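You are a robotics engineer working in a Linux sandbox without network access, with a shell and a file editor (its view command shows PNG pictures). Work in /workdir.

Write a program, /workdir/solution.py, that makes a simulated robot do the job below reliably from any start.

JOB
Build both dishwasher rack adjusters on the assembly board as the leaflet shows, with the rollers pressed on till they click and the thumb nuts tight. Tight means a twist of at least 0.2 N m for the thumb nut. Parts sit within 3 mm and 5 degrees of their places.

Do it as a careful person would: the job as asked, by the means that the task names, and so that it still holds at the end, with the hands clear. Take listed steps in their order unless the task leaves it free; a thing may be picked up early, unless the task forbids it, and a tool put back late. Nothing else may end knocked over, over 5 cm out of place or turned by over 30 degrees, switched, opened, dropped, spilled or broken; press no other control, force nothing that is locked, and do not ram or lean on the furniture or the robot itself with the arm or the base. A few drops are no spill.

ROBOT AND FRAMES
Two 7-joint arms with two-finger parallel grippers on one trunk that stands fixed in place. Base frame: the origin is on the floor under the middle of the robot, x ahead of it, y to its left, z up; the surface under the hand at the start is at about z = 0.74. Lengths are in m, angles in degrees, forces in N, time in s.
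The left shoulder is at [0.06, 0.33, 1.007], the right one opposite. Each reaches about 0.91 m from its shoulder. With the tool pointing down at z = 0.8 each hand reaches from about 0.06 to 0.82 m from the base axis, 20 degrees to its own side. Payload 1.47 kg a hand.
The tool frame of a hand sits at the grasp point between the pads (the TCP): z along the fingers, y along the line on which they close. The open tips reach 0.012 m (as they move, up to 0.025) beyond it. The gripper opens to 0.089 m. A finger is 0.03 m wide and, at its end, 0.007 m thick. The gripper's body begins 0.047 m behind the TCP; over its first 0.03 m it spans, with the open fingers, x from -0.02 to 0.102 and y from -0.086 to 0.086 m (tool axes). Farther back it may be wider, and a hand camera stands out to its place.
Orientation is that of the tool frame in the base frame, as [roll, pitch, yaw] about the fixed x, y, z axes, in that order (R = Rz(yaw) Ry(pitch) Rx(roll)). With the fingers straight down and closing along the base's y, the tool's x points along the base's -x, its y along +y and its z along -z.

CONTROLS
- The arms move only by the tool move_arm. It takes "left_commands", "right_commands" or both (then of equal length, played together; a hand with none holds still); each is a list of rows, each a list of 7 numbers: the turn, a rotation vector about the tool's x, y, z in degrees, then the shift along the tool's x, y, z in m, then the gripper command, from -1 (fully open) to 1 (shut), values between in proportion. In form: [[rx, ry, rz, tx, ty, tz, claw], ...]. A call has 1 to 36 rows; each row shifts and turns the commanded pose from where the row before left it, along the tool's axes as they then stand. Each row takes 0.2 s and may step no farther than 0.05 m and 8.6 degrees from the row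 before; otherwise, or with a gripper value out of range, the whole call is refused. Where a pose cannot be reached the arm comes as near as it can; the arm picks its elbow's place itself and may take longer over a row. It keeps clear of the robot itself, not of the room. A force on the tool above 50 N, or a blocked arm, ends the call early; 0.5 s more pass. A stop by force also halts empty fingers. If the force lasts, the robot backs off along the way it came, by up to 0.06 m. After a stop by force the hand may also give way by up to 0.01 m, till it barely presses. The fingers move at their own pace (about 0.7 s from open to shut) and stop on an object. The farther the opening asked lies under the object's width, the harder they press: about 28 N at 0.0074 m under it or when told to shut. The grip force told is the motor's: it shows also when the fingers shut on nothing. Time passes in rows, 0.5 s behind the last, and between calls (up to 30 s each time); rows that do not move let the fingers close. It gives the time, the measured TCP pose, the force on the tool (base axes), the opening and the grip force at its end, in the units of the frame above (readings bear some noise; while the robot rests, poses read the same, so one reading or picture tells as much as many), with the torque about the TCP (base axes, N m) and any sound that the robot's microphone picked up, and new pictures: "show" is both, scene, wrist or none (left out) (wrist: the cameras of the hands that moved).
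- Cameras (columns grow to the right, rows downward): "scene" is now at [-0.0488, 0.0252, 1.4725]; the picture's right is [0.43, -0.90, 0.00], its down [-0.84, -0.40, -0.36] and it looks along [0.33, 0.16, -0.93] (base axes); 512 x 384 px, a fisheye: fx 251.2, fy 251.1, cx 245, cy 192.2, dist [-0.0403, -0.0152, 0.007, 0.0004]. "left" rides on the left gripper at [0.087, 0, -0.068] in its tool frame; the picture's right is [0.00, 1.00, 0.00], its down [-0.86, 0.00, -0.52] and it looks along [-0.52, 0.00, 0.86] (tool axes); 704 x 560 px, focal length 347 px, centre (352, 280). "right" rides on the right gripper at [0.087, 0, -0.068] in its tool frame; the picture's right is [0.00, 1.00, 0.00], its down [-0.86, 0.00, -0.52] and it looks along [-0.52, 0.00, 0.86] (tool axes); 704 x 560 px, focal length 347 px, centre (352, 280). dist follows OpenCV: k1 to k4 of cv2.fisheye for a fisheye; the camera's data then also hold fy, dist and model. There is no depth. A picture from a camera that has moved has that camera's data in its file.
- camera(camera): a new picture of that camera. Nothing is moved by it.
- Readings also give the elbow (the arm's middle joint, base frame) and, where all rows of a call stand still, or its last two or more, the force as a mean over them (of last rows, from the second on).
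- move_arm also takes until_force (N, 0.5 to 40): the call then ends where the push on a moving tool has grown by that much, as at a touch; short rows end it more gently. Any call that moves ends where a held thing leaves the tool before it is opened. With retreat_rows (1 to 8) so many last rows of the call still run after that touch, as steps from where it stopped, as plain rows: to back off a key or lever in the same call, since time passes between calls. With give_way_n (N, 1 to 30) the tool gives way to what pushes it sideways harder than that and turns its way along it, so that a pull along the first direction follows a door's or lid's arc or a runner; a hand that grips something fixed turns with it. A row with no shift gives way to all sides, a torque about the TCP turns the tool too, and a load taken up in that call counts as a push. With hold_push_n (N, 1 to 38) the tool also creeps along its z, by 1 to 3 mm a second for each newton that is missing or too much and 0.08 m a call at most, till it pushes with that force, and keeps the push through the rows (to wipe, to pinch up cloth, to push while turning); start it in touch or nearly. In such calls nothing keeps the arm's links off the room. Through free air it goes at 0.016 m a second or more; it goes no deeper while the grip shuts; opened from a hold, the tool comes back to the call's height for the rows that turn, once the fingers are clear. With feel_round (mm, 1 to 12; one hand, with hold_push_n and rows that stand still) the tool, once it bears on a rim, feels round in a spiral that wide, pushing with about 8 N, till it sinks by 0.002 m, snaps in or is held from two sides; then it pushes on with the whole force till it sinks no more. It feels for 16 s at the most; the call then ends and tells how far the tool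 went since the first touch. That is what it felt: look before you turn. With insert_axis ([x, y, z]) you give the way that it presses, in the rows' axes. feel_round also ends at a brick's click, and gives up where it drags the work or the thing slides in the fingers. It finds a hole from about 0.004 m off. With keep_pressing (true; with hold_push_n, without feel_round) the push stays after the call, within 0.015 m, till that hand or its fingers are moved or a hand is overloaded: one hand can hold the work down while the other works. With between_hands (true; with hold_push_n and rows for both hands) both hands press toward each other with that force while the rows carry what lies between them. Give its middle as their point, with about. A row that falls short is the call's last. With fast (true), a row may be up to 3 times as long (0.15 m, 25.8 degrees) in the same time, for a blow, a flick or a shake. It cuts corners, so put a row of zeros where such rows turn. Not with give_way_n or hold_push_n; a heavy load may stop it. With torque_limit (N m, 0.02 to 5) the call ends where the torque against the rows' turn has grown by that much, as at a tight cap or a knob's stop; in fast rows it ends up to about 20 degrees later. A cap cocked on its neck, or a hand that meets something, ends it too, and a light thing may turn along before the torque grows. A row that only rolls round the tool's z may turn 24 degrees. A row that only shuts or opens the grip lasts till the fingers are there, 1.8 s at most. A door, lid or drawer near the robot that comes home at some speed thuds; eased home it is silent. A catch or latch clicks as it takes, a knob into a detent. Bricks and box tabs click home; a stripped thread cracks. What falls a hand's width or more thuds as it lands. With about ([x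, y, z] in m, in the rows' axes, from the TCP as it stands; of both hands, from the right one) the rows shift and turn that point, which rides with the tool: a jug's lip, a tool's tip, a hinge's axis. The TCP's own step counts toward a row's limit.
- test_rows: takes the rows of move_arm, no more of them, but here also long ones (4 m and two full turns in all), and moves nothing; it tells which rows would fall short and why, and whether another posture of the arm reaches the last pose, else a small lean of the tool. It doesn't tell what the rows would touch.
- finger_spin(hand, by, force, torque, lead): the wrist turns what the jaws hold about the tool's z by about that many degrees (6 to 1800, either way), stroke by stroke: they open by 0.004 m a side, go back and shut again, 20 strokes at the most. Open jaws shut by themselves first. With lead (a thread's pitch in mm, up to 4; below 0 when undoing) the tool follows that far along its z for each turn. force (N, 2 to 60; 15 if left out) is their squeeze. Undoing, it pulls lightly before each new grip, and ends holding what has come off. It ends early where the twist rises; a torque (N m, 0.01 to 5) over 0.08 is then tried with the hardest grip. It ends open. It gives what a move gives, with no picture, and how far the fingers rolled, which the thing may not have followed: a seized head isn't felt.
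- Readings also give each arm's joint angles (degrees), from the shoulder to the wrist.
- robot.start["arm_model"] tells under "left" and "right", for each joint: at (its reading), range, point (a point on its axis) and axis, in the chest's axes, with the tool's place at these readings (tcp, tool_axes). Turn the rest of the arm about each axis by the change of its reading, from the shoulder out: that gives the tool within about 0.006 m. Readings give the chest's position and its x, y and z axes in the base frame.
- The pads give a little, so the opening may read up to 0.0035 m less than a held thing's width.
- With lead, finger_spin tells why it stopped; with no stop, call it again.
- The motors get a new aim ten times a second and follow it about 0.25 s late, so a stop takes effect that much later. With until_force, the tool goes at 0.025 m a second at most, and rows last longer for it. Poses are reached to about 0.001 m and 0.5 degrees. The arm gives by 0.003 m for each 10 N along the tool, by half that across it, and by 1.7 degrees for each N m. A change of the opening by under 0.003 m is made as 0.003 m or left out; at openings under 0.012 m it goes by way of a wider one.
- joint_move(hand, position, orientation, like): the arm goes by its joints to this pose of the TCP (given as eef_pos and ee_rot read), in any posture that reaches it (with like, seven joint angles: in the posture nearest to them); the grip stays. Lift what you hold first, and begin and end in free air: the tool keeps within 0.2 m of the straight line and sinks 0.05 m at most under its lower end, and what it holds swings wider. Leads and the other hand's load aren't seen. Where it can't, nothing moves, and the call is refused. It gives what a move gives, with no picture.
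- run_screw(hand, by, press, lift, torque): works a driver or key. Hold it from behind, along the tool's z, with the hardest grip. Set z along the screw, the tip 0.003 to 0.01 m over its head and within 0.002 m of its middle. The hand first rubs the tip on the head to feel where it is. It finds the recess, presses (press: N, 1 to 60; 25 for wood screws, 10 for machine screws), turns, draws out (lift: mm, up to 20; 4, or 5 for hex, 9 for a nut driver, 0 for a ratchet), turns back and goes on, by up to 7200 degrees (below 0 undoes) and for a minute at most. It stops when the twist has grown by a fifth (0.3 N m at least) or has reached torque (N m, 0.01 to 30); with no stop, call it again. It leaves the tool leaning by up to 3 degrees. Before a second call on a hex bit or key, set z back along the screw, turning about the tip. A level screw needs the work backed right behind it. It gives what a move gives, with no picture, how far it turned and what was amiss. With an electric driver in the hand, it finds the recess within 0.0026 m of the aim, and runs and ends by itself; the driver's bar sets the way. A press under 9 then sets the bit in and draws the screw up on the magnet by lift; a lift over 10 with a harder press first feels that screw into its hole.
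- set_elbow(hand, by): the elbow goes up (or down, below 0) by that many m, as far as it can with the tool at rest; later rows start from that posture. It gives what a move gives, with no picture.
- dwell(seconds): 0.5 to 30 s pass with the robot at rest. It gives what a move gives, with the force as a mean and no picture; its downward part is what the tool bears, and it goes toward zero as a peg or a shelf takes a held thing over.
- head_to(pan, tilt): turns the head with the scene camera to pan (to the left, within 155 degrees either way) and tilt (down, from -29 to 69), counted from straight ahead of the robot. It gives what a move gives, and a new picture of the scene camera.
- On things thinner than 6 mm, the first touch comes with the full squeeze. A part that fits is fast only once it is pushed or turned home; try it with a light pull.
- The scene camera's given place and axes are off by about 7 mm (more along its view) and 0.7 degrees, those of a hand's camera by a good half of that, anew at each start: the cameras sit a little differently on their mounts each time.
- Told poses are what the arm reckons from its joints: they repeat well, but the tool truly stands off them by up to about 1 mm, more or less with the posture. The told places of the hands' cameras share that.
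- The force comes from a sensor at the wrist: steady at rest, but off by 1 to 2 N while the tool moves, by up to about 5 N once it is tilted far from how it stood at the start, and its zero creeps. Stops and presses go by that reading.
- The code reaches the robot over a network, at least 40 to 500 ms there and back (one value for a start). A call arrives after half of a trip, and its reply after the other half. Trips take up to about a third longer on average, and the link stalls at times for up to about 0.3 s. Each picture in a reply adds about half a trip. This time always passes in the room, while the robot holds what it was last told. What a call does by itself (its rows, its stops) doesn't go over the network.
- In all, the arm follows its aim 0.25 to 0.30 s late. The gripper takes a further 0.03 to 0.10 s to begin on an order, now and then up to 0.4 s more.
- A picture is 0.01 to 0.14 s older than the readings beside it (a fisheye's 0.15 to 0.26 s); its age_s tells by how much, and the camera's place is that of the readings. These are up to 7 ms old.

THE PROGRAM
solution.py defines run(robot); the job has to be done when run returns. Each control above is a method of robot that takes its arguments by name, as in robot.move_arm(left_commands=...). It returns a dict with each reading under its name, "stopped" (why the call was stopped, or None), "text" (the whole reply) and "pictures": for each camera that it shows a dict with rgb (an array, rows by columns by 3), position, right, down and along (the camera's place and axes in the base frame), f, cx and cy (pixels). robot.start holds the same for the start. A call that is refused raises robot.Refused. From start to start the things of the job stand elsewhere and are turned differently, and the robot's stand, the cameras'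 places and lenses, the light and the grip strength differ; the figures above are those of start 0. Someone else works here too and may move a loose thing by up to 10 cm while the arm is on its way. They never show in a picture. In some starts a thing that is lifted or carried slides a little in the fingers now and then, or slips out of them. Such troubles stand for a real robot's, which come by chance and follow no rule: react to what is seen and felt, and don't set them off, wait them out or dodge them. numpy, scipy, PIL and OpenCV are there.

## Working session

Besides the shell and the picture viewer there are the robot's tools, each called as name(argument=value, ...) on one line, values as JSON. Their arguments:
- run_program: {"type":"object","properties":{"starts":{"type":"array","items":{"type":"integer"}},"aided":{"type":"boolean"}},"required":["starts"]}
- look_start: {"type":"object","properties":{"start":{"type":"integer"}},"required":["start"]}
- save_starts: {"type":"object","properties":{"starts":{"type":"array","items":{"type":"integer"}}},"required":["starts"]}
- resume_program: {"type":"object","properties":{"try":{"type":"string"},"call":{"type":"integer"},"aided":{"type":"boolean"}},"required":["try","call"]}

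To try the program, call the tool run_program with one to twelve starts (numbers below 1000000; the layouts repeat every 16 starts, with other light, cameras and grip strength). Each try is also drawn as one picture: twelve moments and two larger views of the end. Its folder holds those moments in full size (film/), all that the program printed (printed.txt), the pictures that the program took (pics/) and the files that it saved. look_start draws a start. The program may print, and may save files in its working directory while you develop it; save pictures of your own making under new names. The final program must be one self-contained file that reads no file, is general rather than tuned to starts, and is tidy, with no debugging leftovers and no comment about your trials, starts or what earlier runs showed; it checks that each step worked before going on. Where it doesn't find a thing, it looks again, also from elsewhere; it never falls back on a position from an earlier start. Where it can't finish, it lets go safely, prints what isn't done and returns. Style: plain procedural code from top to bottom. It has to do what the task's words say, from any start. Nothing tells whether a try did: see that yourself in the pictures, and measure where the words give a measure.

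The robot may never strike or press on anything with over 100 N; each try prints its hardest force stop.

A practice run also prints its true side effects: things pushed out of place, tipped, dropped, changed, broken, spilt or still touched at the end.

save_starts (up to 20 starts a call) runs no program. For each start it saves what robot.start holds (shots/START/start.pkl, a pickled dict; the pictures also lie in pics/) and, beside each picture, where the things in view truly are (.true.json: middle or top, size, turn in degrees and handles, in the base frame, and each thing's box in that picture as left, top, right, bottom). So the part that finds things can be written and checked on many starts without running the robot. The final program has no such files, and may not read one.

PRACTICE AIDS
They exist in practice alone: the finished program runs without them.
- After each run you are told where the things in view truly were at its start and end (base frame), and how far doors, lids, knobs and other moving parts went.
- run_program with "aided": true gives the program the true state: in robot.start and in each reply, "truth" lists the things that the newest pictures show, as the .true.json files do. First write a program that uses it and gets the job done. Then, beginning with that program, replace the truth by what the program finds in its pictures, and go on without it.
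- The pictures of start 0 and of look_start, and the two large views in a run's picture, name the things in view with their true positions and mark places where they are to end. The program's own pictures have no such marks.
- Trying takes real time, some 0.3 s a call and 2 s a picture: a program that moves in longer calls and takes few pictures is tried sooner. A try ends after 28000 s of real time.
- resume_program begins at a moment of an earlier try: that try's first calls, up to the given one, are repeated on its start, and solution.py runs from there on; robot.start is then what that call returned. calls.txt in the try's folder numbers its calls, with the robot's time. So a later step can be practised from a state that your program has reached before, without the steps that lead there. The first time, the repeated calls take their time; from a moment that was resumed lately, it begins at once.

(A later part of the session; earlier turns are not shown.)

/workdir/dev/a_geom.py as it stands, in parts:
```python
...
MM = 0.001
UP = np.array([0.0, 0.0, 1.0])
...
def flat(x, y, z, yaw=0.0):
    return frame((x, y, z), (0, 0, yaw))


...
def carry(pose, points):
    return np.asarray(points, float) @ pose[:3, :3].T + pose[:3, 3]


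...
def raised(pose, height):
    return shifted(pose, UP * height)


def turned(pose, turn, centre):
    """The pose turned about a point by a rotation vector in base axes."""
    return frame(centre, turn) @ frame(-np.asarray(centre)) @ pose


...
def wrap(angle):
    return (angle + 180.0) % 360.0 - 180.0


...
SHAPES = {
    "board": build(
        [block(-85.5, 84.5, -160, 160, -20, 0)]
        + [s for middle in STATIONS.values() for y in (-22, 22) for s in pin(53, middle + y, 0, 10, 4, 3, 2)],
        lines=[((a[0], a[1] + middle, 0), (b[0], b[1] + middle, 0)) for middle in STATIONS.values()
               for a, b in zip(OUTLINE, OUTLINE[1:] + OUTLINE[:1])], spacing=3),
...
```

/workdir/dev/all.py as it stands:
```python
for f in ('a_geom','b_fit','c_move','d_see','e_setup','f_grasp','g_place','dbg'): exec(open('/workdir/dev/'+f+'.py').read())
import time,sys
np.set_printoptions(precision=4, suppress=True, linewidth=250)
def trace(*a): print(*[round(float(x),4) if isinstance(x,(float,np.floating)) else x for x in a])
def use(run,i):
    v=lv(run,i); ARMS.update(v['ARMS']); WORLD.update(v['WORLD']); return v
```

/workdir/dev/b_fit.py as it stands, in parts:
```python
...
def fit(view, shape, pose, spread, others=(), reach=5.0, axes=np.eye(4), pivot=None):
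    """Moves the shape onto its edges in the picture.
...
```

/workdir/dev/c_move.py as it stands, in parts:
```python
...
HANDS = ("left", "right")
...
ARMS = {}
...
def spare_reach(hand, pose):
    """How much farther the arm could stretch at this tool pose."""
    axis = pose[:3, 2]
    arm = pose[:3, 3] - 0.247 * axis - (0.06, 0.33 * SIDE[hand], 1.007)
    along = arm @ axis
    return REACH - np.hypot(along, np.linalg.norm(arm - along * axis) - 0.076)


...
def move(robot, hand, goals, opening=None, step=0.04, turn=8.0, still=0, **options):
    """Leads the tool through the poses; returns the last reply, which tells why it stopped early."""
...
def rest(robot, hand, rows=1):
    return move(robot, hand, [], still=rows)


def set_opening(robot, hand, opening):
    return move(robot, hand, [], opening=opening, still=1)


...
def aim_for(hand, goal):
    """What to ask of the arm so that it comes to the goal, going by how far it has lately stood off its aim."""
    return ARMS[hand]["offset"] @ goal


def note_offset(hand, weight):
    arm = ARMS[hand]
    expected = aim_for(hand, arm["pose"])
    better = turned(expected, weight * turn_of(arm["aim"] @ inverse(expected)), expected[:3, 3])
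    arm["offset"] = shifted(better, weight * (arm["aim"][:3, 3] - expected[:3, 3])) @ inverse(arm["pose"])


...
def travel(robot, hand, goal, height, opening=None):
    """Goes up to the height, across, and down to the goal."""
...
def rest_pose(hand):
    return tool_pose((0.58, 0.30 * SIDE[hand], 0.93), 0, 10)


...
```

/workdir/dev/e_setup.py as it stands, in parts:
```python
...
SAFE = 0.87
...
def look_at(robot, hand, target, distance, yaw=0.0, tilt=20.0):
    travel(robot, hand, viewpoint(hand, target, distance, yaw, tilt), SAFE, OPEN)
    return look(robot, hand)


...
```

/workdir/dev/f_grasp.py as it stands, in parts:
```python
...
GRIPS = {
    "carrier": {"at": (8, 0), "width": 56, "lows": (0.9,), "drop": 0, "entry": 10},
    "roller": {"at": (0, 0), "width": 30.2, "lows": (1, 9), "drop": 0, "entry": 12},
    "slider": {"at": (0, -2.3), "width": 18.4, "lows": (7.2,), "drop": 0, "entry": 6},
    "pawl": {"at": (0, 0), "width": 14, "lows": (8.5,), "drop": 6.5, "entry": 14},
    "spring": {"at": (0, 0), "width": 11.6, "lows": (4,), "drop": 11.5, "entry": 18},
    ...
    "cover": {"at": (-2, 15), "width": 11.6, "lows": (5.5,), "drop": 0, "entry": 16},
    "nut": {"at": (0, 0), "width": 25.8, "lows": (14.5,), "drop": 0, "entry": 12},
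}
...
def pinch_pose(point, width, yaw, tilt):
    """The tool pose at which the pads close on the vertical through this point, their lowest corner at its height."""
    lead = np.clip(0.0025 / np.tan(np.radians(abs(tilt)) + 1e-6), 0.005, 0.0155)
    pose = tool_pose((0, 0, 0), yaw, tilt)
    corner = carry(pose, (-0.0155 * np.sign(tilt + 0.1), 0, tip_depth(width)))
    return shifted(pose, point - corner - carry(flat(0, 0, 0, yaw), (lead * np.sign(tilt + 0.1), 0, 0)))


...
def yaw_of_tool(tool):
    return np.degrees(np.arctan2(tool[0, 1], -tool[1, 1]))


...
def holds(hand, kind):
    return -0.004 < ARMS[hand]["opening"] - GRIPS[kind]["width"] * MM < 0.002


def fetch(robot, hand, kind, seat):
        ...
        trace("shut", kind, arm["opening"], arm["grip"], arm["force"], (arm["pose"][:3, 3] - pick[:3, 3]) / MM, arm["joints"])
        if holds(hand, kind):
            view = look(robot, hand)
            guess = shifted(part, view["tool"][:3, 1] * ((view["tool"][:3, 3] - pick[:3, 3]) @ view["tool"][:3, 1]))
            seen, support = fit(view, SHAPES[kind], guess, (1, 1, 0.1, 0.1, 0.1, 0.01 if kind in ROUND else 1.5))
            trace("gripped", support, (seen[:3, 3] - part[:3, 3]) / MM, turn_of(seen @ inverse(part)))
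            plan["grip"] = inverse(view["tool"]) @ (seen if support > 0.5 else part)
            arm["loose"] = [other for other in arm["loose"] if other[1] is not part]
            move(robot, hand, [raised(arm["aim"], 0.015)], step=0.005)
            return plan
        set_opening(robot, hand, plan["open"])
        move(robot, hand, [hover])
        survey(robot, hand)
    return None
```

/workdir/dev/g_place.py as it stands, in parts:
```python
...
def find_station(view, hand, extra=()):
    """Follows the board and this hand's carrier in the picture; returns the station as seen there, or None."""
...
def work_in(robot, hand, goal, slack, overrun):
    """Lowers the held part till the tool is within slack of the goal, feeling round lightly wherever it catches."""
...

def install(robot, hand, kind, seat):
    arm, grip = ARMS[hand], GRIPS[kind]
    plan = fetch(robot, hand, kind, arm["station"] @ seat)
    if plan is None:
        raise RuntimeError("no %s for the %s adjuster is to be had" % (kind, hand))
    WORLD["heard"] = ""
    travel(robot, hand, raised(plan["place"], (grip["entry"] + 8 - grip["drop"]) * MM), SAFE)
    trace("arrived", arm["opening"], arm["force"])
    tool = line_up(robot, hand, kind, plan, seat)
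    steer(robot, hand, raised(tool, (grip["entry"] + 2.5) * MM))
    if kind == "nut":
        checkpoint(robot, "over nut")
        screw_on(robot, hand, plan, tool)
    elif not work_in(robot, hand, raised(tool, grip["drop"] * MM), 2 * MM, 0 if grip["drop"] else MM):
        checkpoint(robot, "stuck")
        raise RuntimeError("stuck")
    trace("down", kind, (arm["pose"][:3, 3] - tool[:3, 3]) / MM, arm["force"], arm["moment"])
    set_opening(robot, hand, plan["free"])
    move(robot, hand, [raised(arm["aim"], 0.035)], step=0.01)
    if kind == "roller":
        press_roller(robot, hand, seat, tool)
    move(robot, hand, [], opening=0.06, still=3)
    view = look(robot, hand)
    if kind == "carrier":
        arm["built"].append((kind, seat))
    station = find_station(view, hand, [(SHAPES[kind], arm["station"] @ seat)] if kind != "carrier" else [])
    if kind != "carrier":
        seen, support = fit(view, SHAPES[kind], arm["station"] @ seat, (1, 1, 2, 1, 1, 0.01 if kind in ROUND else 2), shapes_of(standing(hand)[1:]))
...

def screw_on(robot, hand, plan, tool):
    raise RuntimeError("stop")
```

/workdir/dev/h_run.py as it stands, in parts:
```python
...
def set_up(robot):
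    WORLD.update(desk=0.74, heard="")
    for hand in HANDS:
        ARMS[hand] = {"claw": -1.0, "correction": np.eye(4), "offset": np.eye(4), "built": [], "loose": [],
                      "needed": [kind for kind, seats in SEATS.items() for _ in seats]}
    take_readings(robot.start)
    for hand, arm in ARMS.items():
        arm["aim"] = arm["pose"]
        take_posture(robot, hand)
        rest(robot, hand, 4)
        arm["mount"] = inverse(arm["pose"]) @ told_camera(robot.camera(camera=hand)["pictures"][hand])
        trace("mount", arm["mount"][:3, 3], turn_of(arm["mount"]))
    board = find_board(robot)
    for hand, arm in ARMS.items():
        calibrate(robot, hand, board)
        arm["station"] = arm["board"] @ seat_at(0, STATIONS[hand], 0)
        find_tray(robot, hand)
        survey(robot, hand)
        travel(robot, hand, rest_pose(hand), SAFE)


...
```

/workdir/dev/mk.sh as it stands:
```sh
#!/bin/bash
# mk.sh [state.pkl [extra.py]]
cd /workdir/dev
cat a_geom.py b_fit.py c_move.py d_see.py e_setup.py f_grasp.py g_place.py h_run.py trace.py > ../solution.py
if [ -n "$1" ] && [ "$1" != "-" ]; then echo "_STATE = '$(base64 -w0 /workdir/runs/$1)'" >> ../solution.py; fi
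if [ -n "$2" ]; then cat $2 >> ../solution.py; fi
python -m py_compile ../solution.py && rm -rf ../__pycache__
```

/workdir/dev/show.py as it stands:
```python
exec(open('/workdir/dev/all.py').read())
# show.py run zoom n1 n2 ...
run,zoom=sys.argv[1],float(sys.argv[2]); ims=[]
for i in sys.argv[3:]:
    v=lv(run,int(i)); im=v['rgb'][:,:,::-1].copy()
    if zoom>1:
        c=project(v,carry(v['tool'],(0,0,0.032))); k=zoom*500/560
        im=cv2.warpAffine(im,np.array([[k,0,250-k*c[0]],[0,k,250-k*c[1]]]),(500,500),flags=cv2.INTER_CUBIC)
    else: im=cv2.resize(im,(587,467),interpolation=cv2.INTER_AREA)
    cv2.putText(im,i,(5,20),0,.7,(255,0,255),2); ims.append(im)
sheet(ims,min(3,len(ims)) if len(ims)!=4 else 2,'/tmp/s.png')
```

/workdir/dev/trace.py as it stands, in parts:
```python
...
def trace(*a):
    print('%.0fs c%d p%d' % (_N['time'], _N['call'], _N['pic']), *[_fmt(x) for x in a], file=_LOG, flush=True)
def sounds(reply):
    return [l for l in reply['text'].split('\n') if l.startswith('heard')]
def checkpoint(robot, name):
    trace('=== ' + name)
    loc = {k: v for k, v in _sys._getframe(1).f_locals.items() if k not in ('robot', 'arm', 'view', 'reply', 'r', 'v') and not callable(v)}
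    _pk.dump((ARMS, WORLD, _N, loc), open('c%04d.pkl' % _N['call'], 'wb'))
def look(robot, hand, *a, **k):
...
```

```bash
cd /workdir; grep -v "steer" runs/016_start0/trace.txt | cut -c1-250 | head -120
```

```text
583s c368 p77 turn -69.81 [0.93 -0.50 -0.42] [1.70 -0.80 2.50] [-0.09 -0.11 0.04] 0.0261 None []
586s c370 p77 back 69.92 [-0.20 -0.61 -0.42] [-0.82 0.79 0.05] [-0.08 -0.16 0.00] 0.0328 None None
593s c372 p77 turn -70 [0.83 -0.61 -0.62] [2.05 -0.07 2.37] [-0.12 -0.15 0.04] 0.0261 None []
597s c374 p77 back 70.02 [-0.30 -0.50 -0.62] [-0.95 0.74 -0.11] [-0.09 -0.15 0.00] 0.0328 None None
605s c376 p77 turn -69.8 [0.8341 -0.3022 -0.7178] [1.26 -0.11 0.42] [0.06 -0.23 0.04] 0.0252 None []
609s c378 p77 back 69.9 [-0.10 -0.71 -0.02] [-0.94 0.80 0.06] [-0.11 -0.17 0.00] 0.0331 None None
613s c380 p77 !! move_arm stopped in row 11 (left hand): the torque grew by the amount asked; the commanded pose is now the measured one []
613s c380 p77 turn -9.409 [-0.12 -0.65 -0.02] [-1.00 0.40 0.90] [-0.03 -0.17 -0.03] 0.0261 stopped in row 11 (left hand): the torque grew by the amount asked; the commanded pose is now the measured one []
616s c382 p77 back 50.2 [0.42 -0.26 0.58] [-1.03 0.96 -0.12] [-0.16 -0.16 -0.01] 0.0328 None None
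616s c383 p78   board 0.9149 [0.22 0.04 0.02] -0.002391
616s c383 p78   station 0.922 [-0.71 -1.79 0.06] 0.774
617s c384 p78 shut 50.1 [0.43 -0.26 0.68] [-0.87 1.00 -0.07] [-0.14 -0.15 -0.01] 0.0261 None None
617s c384 p78 === snug
618s c385 p78 tight 45.5 [0.50 0.04 0.68] [-1.41 0.83 0.17] [-0.08 -0.16 0.05] 0.0261 None []
620s c386 p78 tight 40.6 [0.58 0.02 0.68] [-1.20 1.15 -0.07] [-0.09 -0.14 0.05] 0.0261 None []
621s c387 p78 tight 35.4 [0.65 -0.33 0.68] [-0.75 0.43 0.17] [-0.07 -0.11 0.10] 0.0261 None []
622s c388 p78 tight 30.4 [0.71 -0.38 0.68] [-1.05 0.83 0.06] [-0.05 -0.17 0.10] 0.0261 None []
623s c389 p78 tight 25.7 [0.74 -0.44 0.68] [-0.18 0.37 -0.08] [-0.06 -0.17 0.15] 0.0261 None []
624s c390 p78 tight 20.7 [0.57 -0.52 0.68] [1.43 0.69 -0.14] [-0.06 -0.26 0.17] 0.0261 None []
625s c391 p78 tight 15.5 [-0.01 -0.71 0.58] [-1.97 1.57 0.34] [-0.06 -0.11 0.16] 0.0261 None []
627s c392 p78 tight 10.4 [0.38 -0.61 0.58] [-0.56 0.81 -0.21] [-0.07 -0.11 0.10] 0.0255 None []
628s c393 p78 tight 5.509 [0.26 -0.71 0.58] [-1.12 0.81 0.21] [-0.02 -0.13 0.05] 0.0255 None []
629s c394 p78 tight 0.5092 [0.62 -0.52 0.68] [-0.86 0.43 0.15] [-0.06 -0.15 0.21] 0.0252 None []
630s c395 p78 tight -3.991 [0.86 -0.52 0.68] [-0.77 0.07 0.05] [-0.07 -0.13 0.21] 0.0252 None []
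631s c396 p78 tight -8.891 [0.88 -0.63 0.68] [-1.00 0.61 0.02] [-0.04 -0.15 0.24] 0.0252 None []
632s c397 p78 tight -14.11 [1.08 -0.66 0.68] [-0.89 0.34 0.28] [0.01 -0.19 0.25] 0.0255 None []
634s c398 p78 tight -19.11 [0.47 -0.38 0.68] [-1.39 1.12 0.21] [-0.02 -0.12 0.26] 0.0255 None []
635s c399 p78 open -19.61 [0.47 -0.40 0.58] [-1.04 0.50 0.07] [-0.04 -0.14 0.01] 0.0328 None None
635s c400 p79   board 0.8936 [-0.52 -0.24 0.04] -0.02639
635s c400 p79   station 0.8497 [0.27 0.89 -0.01] -1.317
```

```bash
cd /workdir/dev; cat > x2.py <<'E'
def resumed(robot, loc):
    hand='left'; arm=ARMS[hand]; tool=loc['tool']; axis=loc['axis']
    def rep(tag,r=None):
        p=arm['pose']; want=turned(tool,UP*wrap(yaw_of_tool(p)-yaw_of_tool(tool)),axis)
        m=arm['moment']+np.cross(p[:3,3]-axis,arm['force'])
        trace(tag,yaw_of_tool(p),arm['force'],m,arm['opening'],arm['grip'],r and r['stopped'],r and sounds(r))
    def at(yaw,h): return aim_for(hand,raised(turned(tool,UP*(yaw-yaw_of_tool(tool)),axis),h))
    def arc(y0,y1,h0,h1,d=7.9):
        n=int(np.ceil(abs(y1-y0)/d))
        return [at(y0+(y1-y0)*k/n,h0+(h1-h0)*k/n) for k in range(1,n+1)]
    y=50
    r=move(robot,hand,arc(y,0,0,0),still=2); y=0; rep('tight',r)
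    for k in range(25):
        r=move(robot,hand,arc(y,y-4,0,0),still=2); y-=4; rep('tight',r)
        if abs(arm['moment'][2])>0.9: break
    rest(robot,hand,10); rep('wait')
    move(robot,hand,[],opening=0.033,still=3); rep('open')
    find_station(look(robot,hand),hand,[(SHAPES['nut'],flat(*axis))])
    move(robot,hand,[raised(arm['aim'],.05)])
    move(robot,hand,[],opening=0.06,still=3); look(robot,hand)
E
./mk.sh 016_start0/c0384.pkl x2.py
```

```text
(no output)
```

resume_program(try="016_start0", call=384)

```text
start 0: the program ran to its end; ended at 656 s after 32 calls; force stops 0; side effects: none; picture: runs/017_start0/film.png
truly, at the start (base frame, m): assembly board middle [0.692, 0.014, 0.755], turned -90.0 degrees; adjuster carrier middle [0.736, 0.324, 0.762], turned -90.0 degrees; toothed slider middle [0.696, 0.4, 0.751], turned -90.0 degrees; ratchet pawl middle [0.72, 0.243, 0.751], turned -90.0 degrees; button spring middle [0.666, 0.24, 0.749], turned -90.0 degrees; adjuster button middle [0.618, 0.24, 0.752], turned -90.0 degrees; adjuster cover middle [0.582, 0.336, 0.752], turned -90.0 degrees; adjuster carrier middle [0.736, -0.296, 0.762], turned -90.0 degrees; toothed slider middle [0.696, -0.22, 0.751], turned -90.0 degrees; ratchet pawl middle [0.72, -0.376, 0.751], turned -90.0 degrees; button spring middle [0.666, -0.38, 0.749], turned -90.0 degrees; adjuster button middle [0.618, -0.38, 0.752], turned -90.0 degrees; adjuster cover middle [0.582, -0.284, 0.752], turned -90.0 degrees; rail roller middle [0.616, 0.404, 0.752], turned -90.0 degrees; thumb nut middle [0.571, 0.234, 0.756], turned -90.0 degrees; rail roller middle [0.537, 0.422, 0.752], turned -111.0 degrees
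truly, at the end (base frame, m): assembly board middle [0.691, 0.014, 0.755], turned -90.0 degrees; adjuster carrier middle [0.691, 0.093, 0.778], turned -92.0 degrees; adjuster button middle [0.655, 0.081, 0.784], turned -91.0 degrees; adjuster cover middle [0.676, 0.094, 0.788], turned -91.0 degrees; adjuster carrier middle [0.691, -0.063, 0.778], turned -91.0 degrees; toothed slider middle [0.696, -0.22, 0.751], turned -90.0 degrees; ratchet pawl middle [0.72, -0.376, 0.751], turned -90.0 degrees; button spring middle [0.666, -0.38, 0.749], turned -90.0 degrees; adjuster button middle [0.618, -0.38, 0.752], turned -90.0 degrees; adjuster cover middle [0.582, -0.284, 0.752], turned -90.0 degrees; rail roller middle [0.744, 0.142, 0.774], turned -141.0 degrees; thumb nut middle [0.716, 0.078, 0.796], turned -62.0 degrees; rail roller middle [0.741, 0.042, 0.774], turned -153.0 degrees; thumb nut middle [0.534, 0.268, 0.756], turned -90.0 degrees; rail roller middle [0.743, -0.014, 0.774], turned -51.0 degrees; thumb nut middle [0.571, -0.386, 0.756], turned -90.0 degrees
```

```bash
cd /workdir; grep -v "steer" runs/017_start0/trace.txt | cut -c1-250 | head -120; cd dev; python show.py 017 3 79 80
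```

```text
620s c385 p78 tight 0.7 [-1.30 1.30 -0.11] [-0.12 -0.17 0.20] 0.0252 27.7 None []
621s c386 p78 tight -3.5 [-0.76 0.32 0.10] [-0.07 -0.16 0.21] 0.0252 27.6 None []
622s c387 p78 tight -7.191 [-0.80 0.91 0.00] [-0.10 -0.14 0.24] 0.0252 28.2 None []
623s c388 p78 tight -11.09 [-0.80 0.37 0.02] [-0.08 -0.20 0.25] 0.0252 27.7 None []
624s c389 p78 tight -15.19 [-0.88 0.47 -0.14] [-0.04 -0.19 0.31] 0.0255 27.9 None []
626s c390 p78 tight -18.99 [-0.70 0.71 -0.03] [-0.09 -0.19 0.27] 0.0255 27.4 None []
627s c391 p78 tight -23.09 [-0.63 0.58 -0.21] [-0.11 -0.15 0.22] 0.0261 28.3 None []
628s c392 p78 tight -27.39 [-0.99 0.19 0.09] [-0.04 -0.17 0.19] 0.0261 27.8 None []
629s c393 p78 tight -31.22 [-0.10 0.10 0.20] [0.03 -0.19 0.20] 0.0261 28.1 None []
630s c394 p78 tight -35.22 [-0.95 0.87 0.29] [-0.08 -0.15 0.11] 0.0255 27.9 None []
631s c395 p78 tight -39.61 [-0.94 0.47 -0.17] [-0.02 -0.20 0.07] 0.0255 28.2 None []
632s c396 p78 tight -43.52 [-1.12 0.70 0.16] [-0.10 -0.22 0.13] 0.0252 27.5 None []
634s c397 p78 tight -47.02 [-0.46 -0.60 0.20] [-0.05 -0.18 0.25] 0.0252 28.1 None []
635s c398 p78 tight -51.12 [-1.41 -0.36 0.02] [-0.02 -0.23 0.26] 0.0255 27.5 None []
636s c399 p78 tight -55.12 [-1.27 0.17 0.21] [-0.07 -0.20 0.25] 0.0261 28.3 None []
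637s c400 p78 tight -59.12 [-1.17 0.60 -0.11] [-0.05 -0.18 0.20] 0.0261 27.5 None []
638s c401 p78 tight -63.42 [-1.41 0.14 0.08] [-0.01 -0.27 0.18] 0.0261 28.2 None []
640s c402 p78 tight -67.41 [-1.14 0.34 0.00] [-0.02 -0.20 0.14] 0.0255 27.5 None []
641s c403 p78 tight -71.61 [-1.05 0.50 0.23] [-0.01 -0.23 0.07] 0.0255 28.1 None []
642s c404 p78 tight -75.21 [-1.37 0.58 0.27] [-0.03 -0.27 0.24] 0.0252 27.9 None []
643s c405 p78 tight -79.21 [-1.36 0.57 0.03] [-0.07 -0.22 0.29] 0.0252 28.1 None []
644s c406 p78 tight -83.31 [-1.20 0.30 0.00] [-0.07 -0.16 0.28] 0.0255 27.6 None []
645s c407 p78 tight -87.01 [-1.32 0.60 -0.26] [-0.06 -0.20 0.25] 0.0261 28.2 None []
647s c408 p78 tight -91.3 [1.23 0.59 0.17] [-0.02 -0.12 0.22] 0.0261 28.6 None []
648s c409 p78 tight -95.08 [2.33 0.81 0.07] [-0.04 -0.04 0.18] 0.0261 27.8 None []
649s c410 p78 tight -99.4 [2.32 0.75 -0.06] [-0.00 -0.13 0.14] 0.0255 27.8 None []
652s c411 p78 wait -99.5 [2.24 0.78 -0.10] [-0.02 -0.17 0.13] 0.0255 28.1 None None
653s c412 p78 open -99.5 [-0.33 0.14 -0.13] [0.00 -0.14 0.02] 0.0328 0 None None
653s c413 p79   board 0.8477 [-0.40 0.29 -0.57] -0.1378
653s c413 p79   station 0.8855 [-0.03 0.61 -0.07] -1.171
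```

View /tmp/s.png

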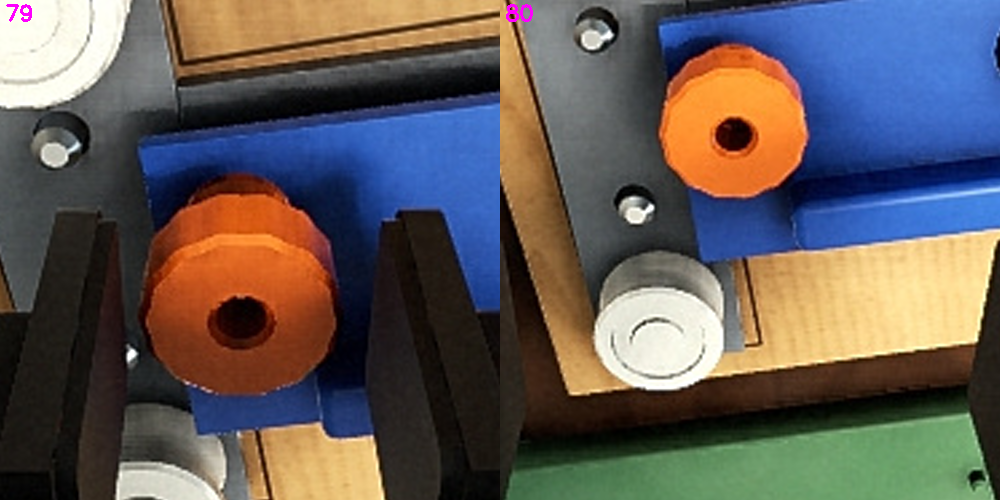

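```bash
cd /workdir/dev; python - <<'E'
s=open('g_place.py').read()
s=s[:s.index('def screw_on')]
s=s.replace('''    if kind == "nut":
        checkpoint(robot, "over nut")
        screw_on(robot, hand, plan, tool)
    elif not work_in(robot, hand, raised(tool, grip["drop"] * MM), 2 * MM, 0 if grip["drop"] else MM):''','''    if not work_in(robot, hand, raised(tool, grip["drop"] * MM), 2 * MM, 0 if grip["drop"] else MM):''')
s=s.replace('''    move(robot, hand, [raised(arm["aim"], 0.035)], step=0.01)
    if kind == "roller":''','''    if kind == "nut":
        checkpoint(robot, "nut on")
        if not screw_down(robot, hand, seat):
            raise RuntimeError("nut not tight")
    move(robot, hand, [raised(arm["aim"], 0.035)], step=0.01)
    if kind == "roller":''')
s=s.replace('''    trace("arrived", arm["opening"], arm["force"])
''','''    trace("arrived", arm["opening"], arm["force"])
    if not holds(hand, kind):
        look(robot, hand)
        checkpoint(robot, "lost")
        look_at(robot, hand, arm["board"][:3, 3], 0.25)
        look_at(robot, hand, plan["part"][:3, 3], 0.25)
        raise RuntimeError("lost")
''')
s=s.replace('''def install(''','''# ---------------------------------------------------------------- screwing a nut down

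PITCH = 1.0 * MM
THREAD = 6 * MM
TIGHT = 0.2


def nut_hold(nut, yaw, tilt):
    return pinch_pose(carry(nut, 0.016 * UP), GRIPS["nut"]["width"] * MM, yaw, tilt)


def stroke_range(hand, nut):
    """A tilt at which the hand can swing far round the nut, and the yaws at which a stroke begins and ends."""
    choices = []
    for tilt in range(0, 36, 5):
        yaws = [yaw for yaw in range(-90, 91, 5) if spare_reach(hand, nut_hold(nut, yaw, tilt)) > 0.01]
        if yaws:
            choices.append((yaws[-1] - yaws[0] - 3 * tilt, tilt, yaws[-1], yaws[0]))
    return max(choices)[1:]


def swing(robot, hand, nut, tilt, yaw, push=0.0, opening=None, turn=20.0, **options):
    """Turns the hand round the nut's axis to this yaw, sinking by push on the way; the fingers move first."""
    arm = ARMS[hand]
    start = yaw_of_tool(arm["aim"])
    shares = np.linspace(0, 1, int(abs(yaw - start) / turn) + 2)[1:]
    poses = [aim_for(hand, raised(nut_hold(nut, start + share * (yaw - start), tilt), -push * min(1, 3 * share)))
             for share in shares]
    return move(robot, hand, [arm["aim"]] * (opening is not None) + poses, opening, turn=turn + 4, still=2,
                fast=turn > 8, **options)


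def twist_on(hand, nut):
    """The twist that the nut takes from the hand."""
    arm = ARMS[hand]
    return (arm["moment"] + np.cross(arm["pose"][:3, 3] - nut[:3, 3], arm["force"]))[2]


def screw_down(robot, hand, seat):
    """Runs the nut down its stud stroke by stroke and tightens it; tells whether it took the twist asked for."""
    arm = ARMS[hand]
    loose = (GRIPS["nut"]["width"] + 8) * MM
    tilt, first, last = stroke_range(hand, arm["station"] @ seat)
    trace("strokes", tilt, first, last)
    turns, snug = 0.0, False
    nut = raised(arm["station"] @ seat, THREAD)
    move(robot, hand, [nut_hold(nut, yaw_of_tool(arm["aim"]), tilt)], opening=loose)
    for count in range(60):
        swing(robot, hand, nut, tilt, first, opening=loose)
        if count % 4 == 0 or snug:
            note_offset(hand, 0.5)
            view = look(robot, hand)
            find_station(view, hand, [(SHAPES["nut"], nut)])
            nut = raised(arm["station"] @ seat, max(THREAD - turns * PITCH, 0))
            seen, support = fit(view, SHAPES["nut"], nut, (0.3, 0.3, 3, 0.1, 0.1, 0.01))
            trace("nut", turns, support, (seen[:3, 3] - (arm["station"] @ seat)[:3, 3]) / MM, arm["joints"])
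        if snug or turns > 10:
            break
        snug = bool(swing(robot, hand, nut, tilt, last, 1.5 * MM, 0.0, torque_limit=0.15)["stopped"])
        turns += (first - yaw_of_tool(arm["pose"])) / 360
        trace("  stroke", turns, snug, arm["force"], twist_on(hand, nut), arm["opening"], (arm["pose"][:3, 3] - nut_hold(nut, yaw_of_tool(arm["pose"]), tilt)[:3, 3]) / MM)
        nut = raised(arm["station"] @ seat, max(THREAD - turns * PITCH, 0))
    idle = twist_on(hand, nut)
    reply = swing(robot, hand, nut, tilt, last + 40, 0.0, 0.0, 7.0, torque_limit=0.4)
    twists = []
    for yaw in range(last + 36, last - 1, -4):
        swing(robot, hand, nut, tilt, yaw, turn=7.0)
        twists.append(twist_on(hand, nut) - idle)
    trace("twists", bool(reply["stopped"]), idle, np.array(twists), arm["grip"])
    set_opening(robot, hand, loose)
    return np.convolve(twists, (0.5, 0.5), "valid").max() > TIGHT


def install(''')
open('g_place.py','w').write(s)
s=open('f_grasp.py').read()
s=s.replace('''"lows": (14.5,), "drop": 0, "entry": 12}''','''"lows": (14.5,), "drop": 6.5, "entry": 12}''')
s=s.replace('''            move(robot, hand, [raised(arm["aim"], 0.015)], step=0.005)
''','''            move(robot, hand, [raised(arm["aim"], 0.015)], step=0.005)
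            trace("lifted", arm["opening"], arm["force"])
''')
open('f_grasp.py','w').write(s)
s=open('h_run.py').read()
s+='''    for hand in HANDS:
        travel(robot, hand, rest_pose(hand), SAFE)
    trace("=== done")
'''
open('h_run.py','w').write(s)
E
./mk.sh
```

```text
(no output)
```

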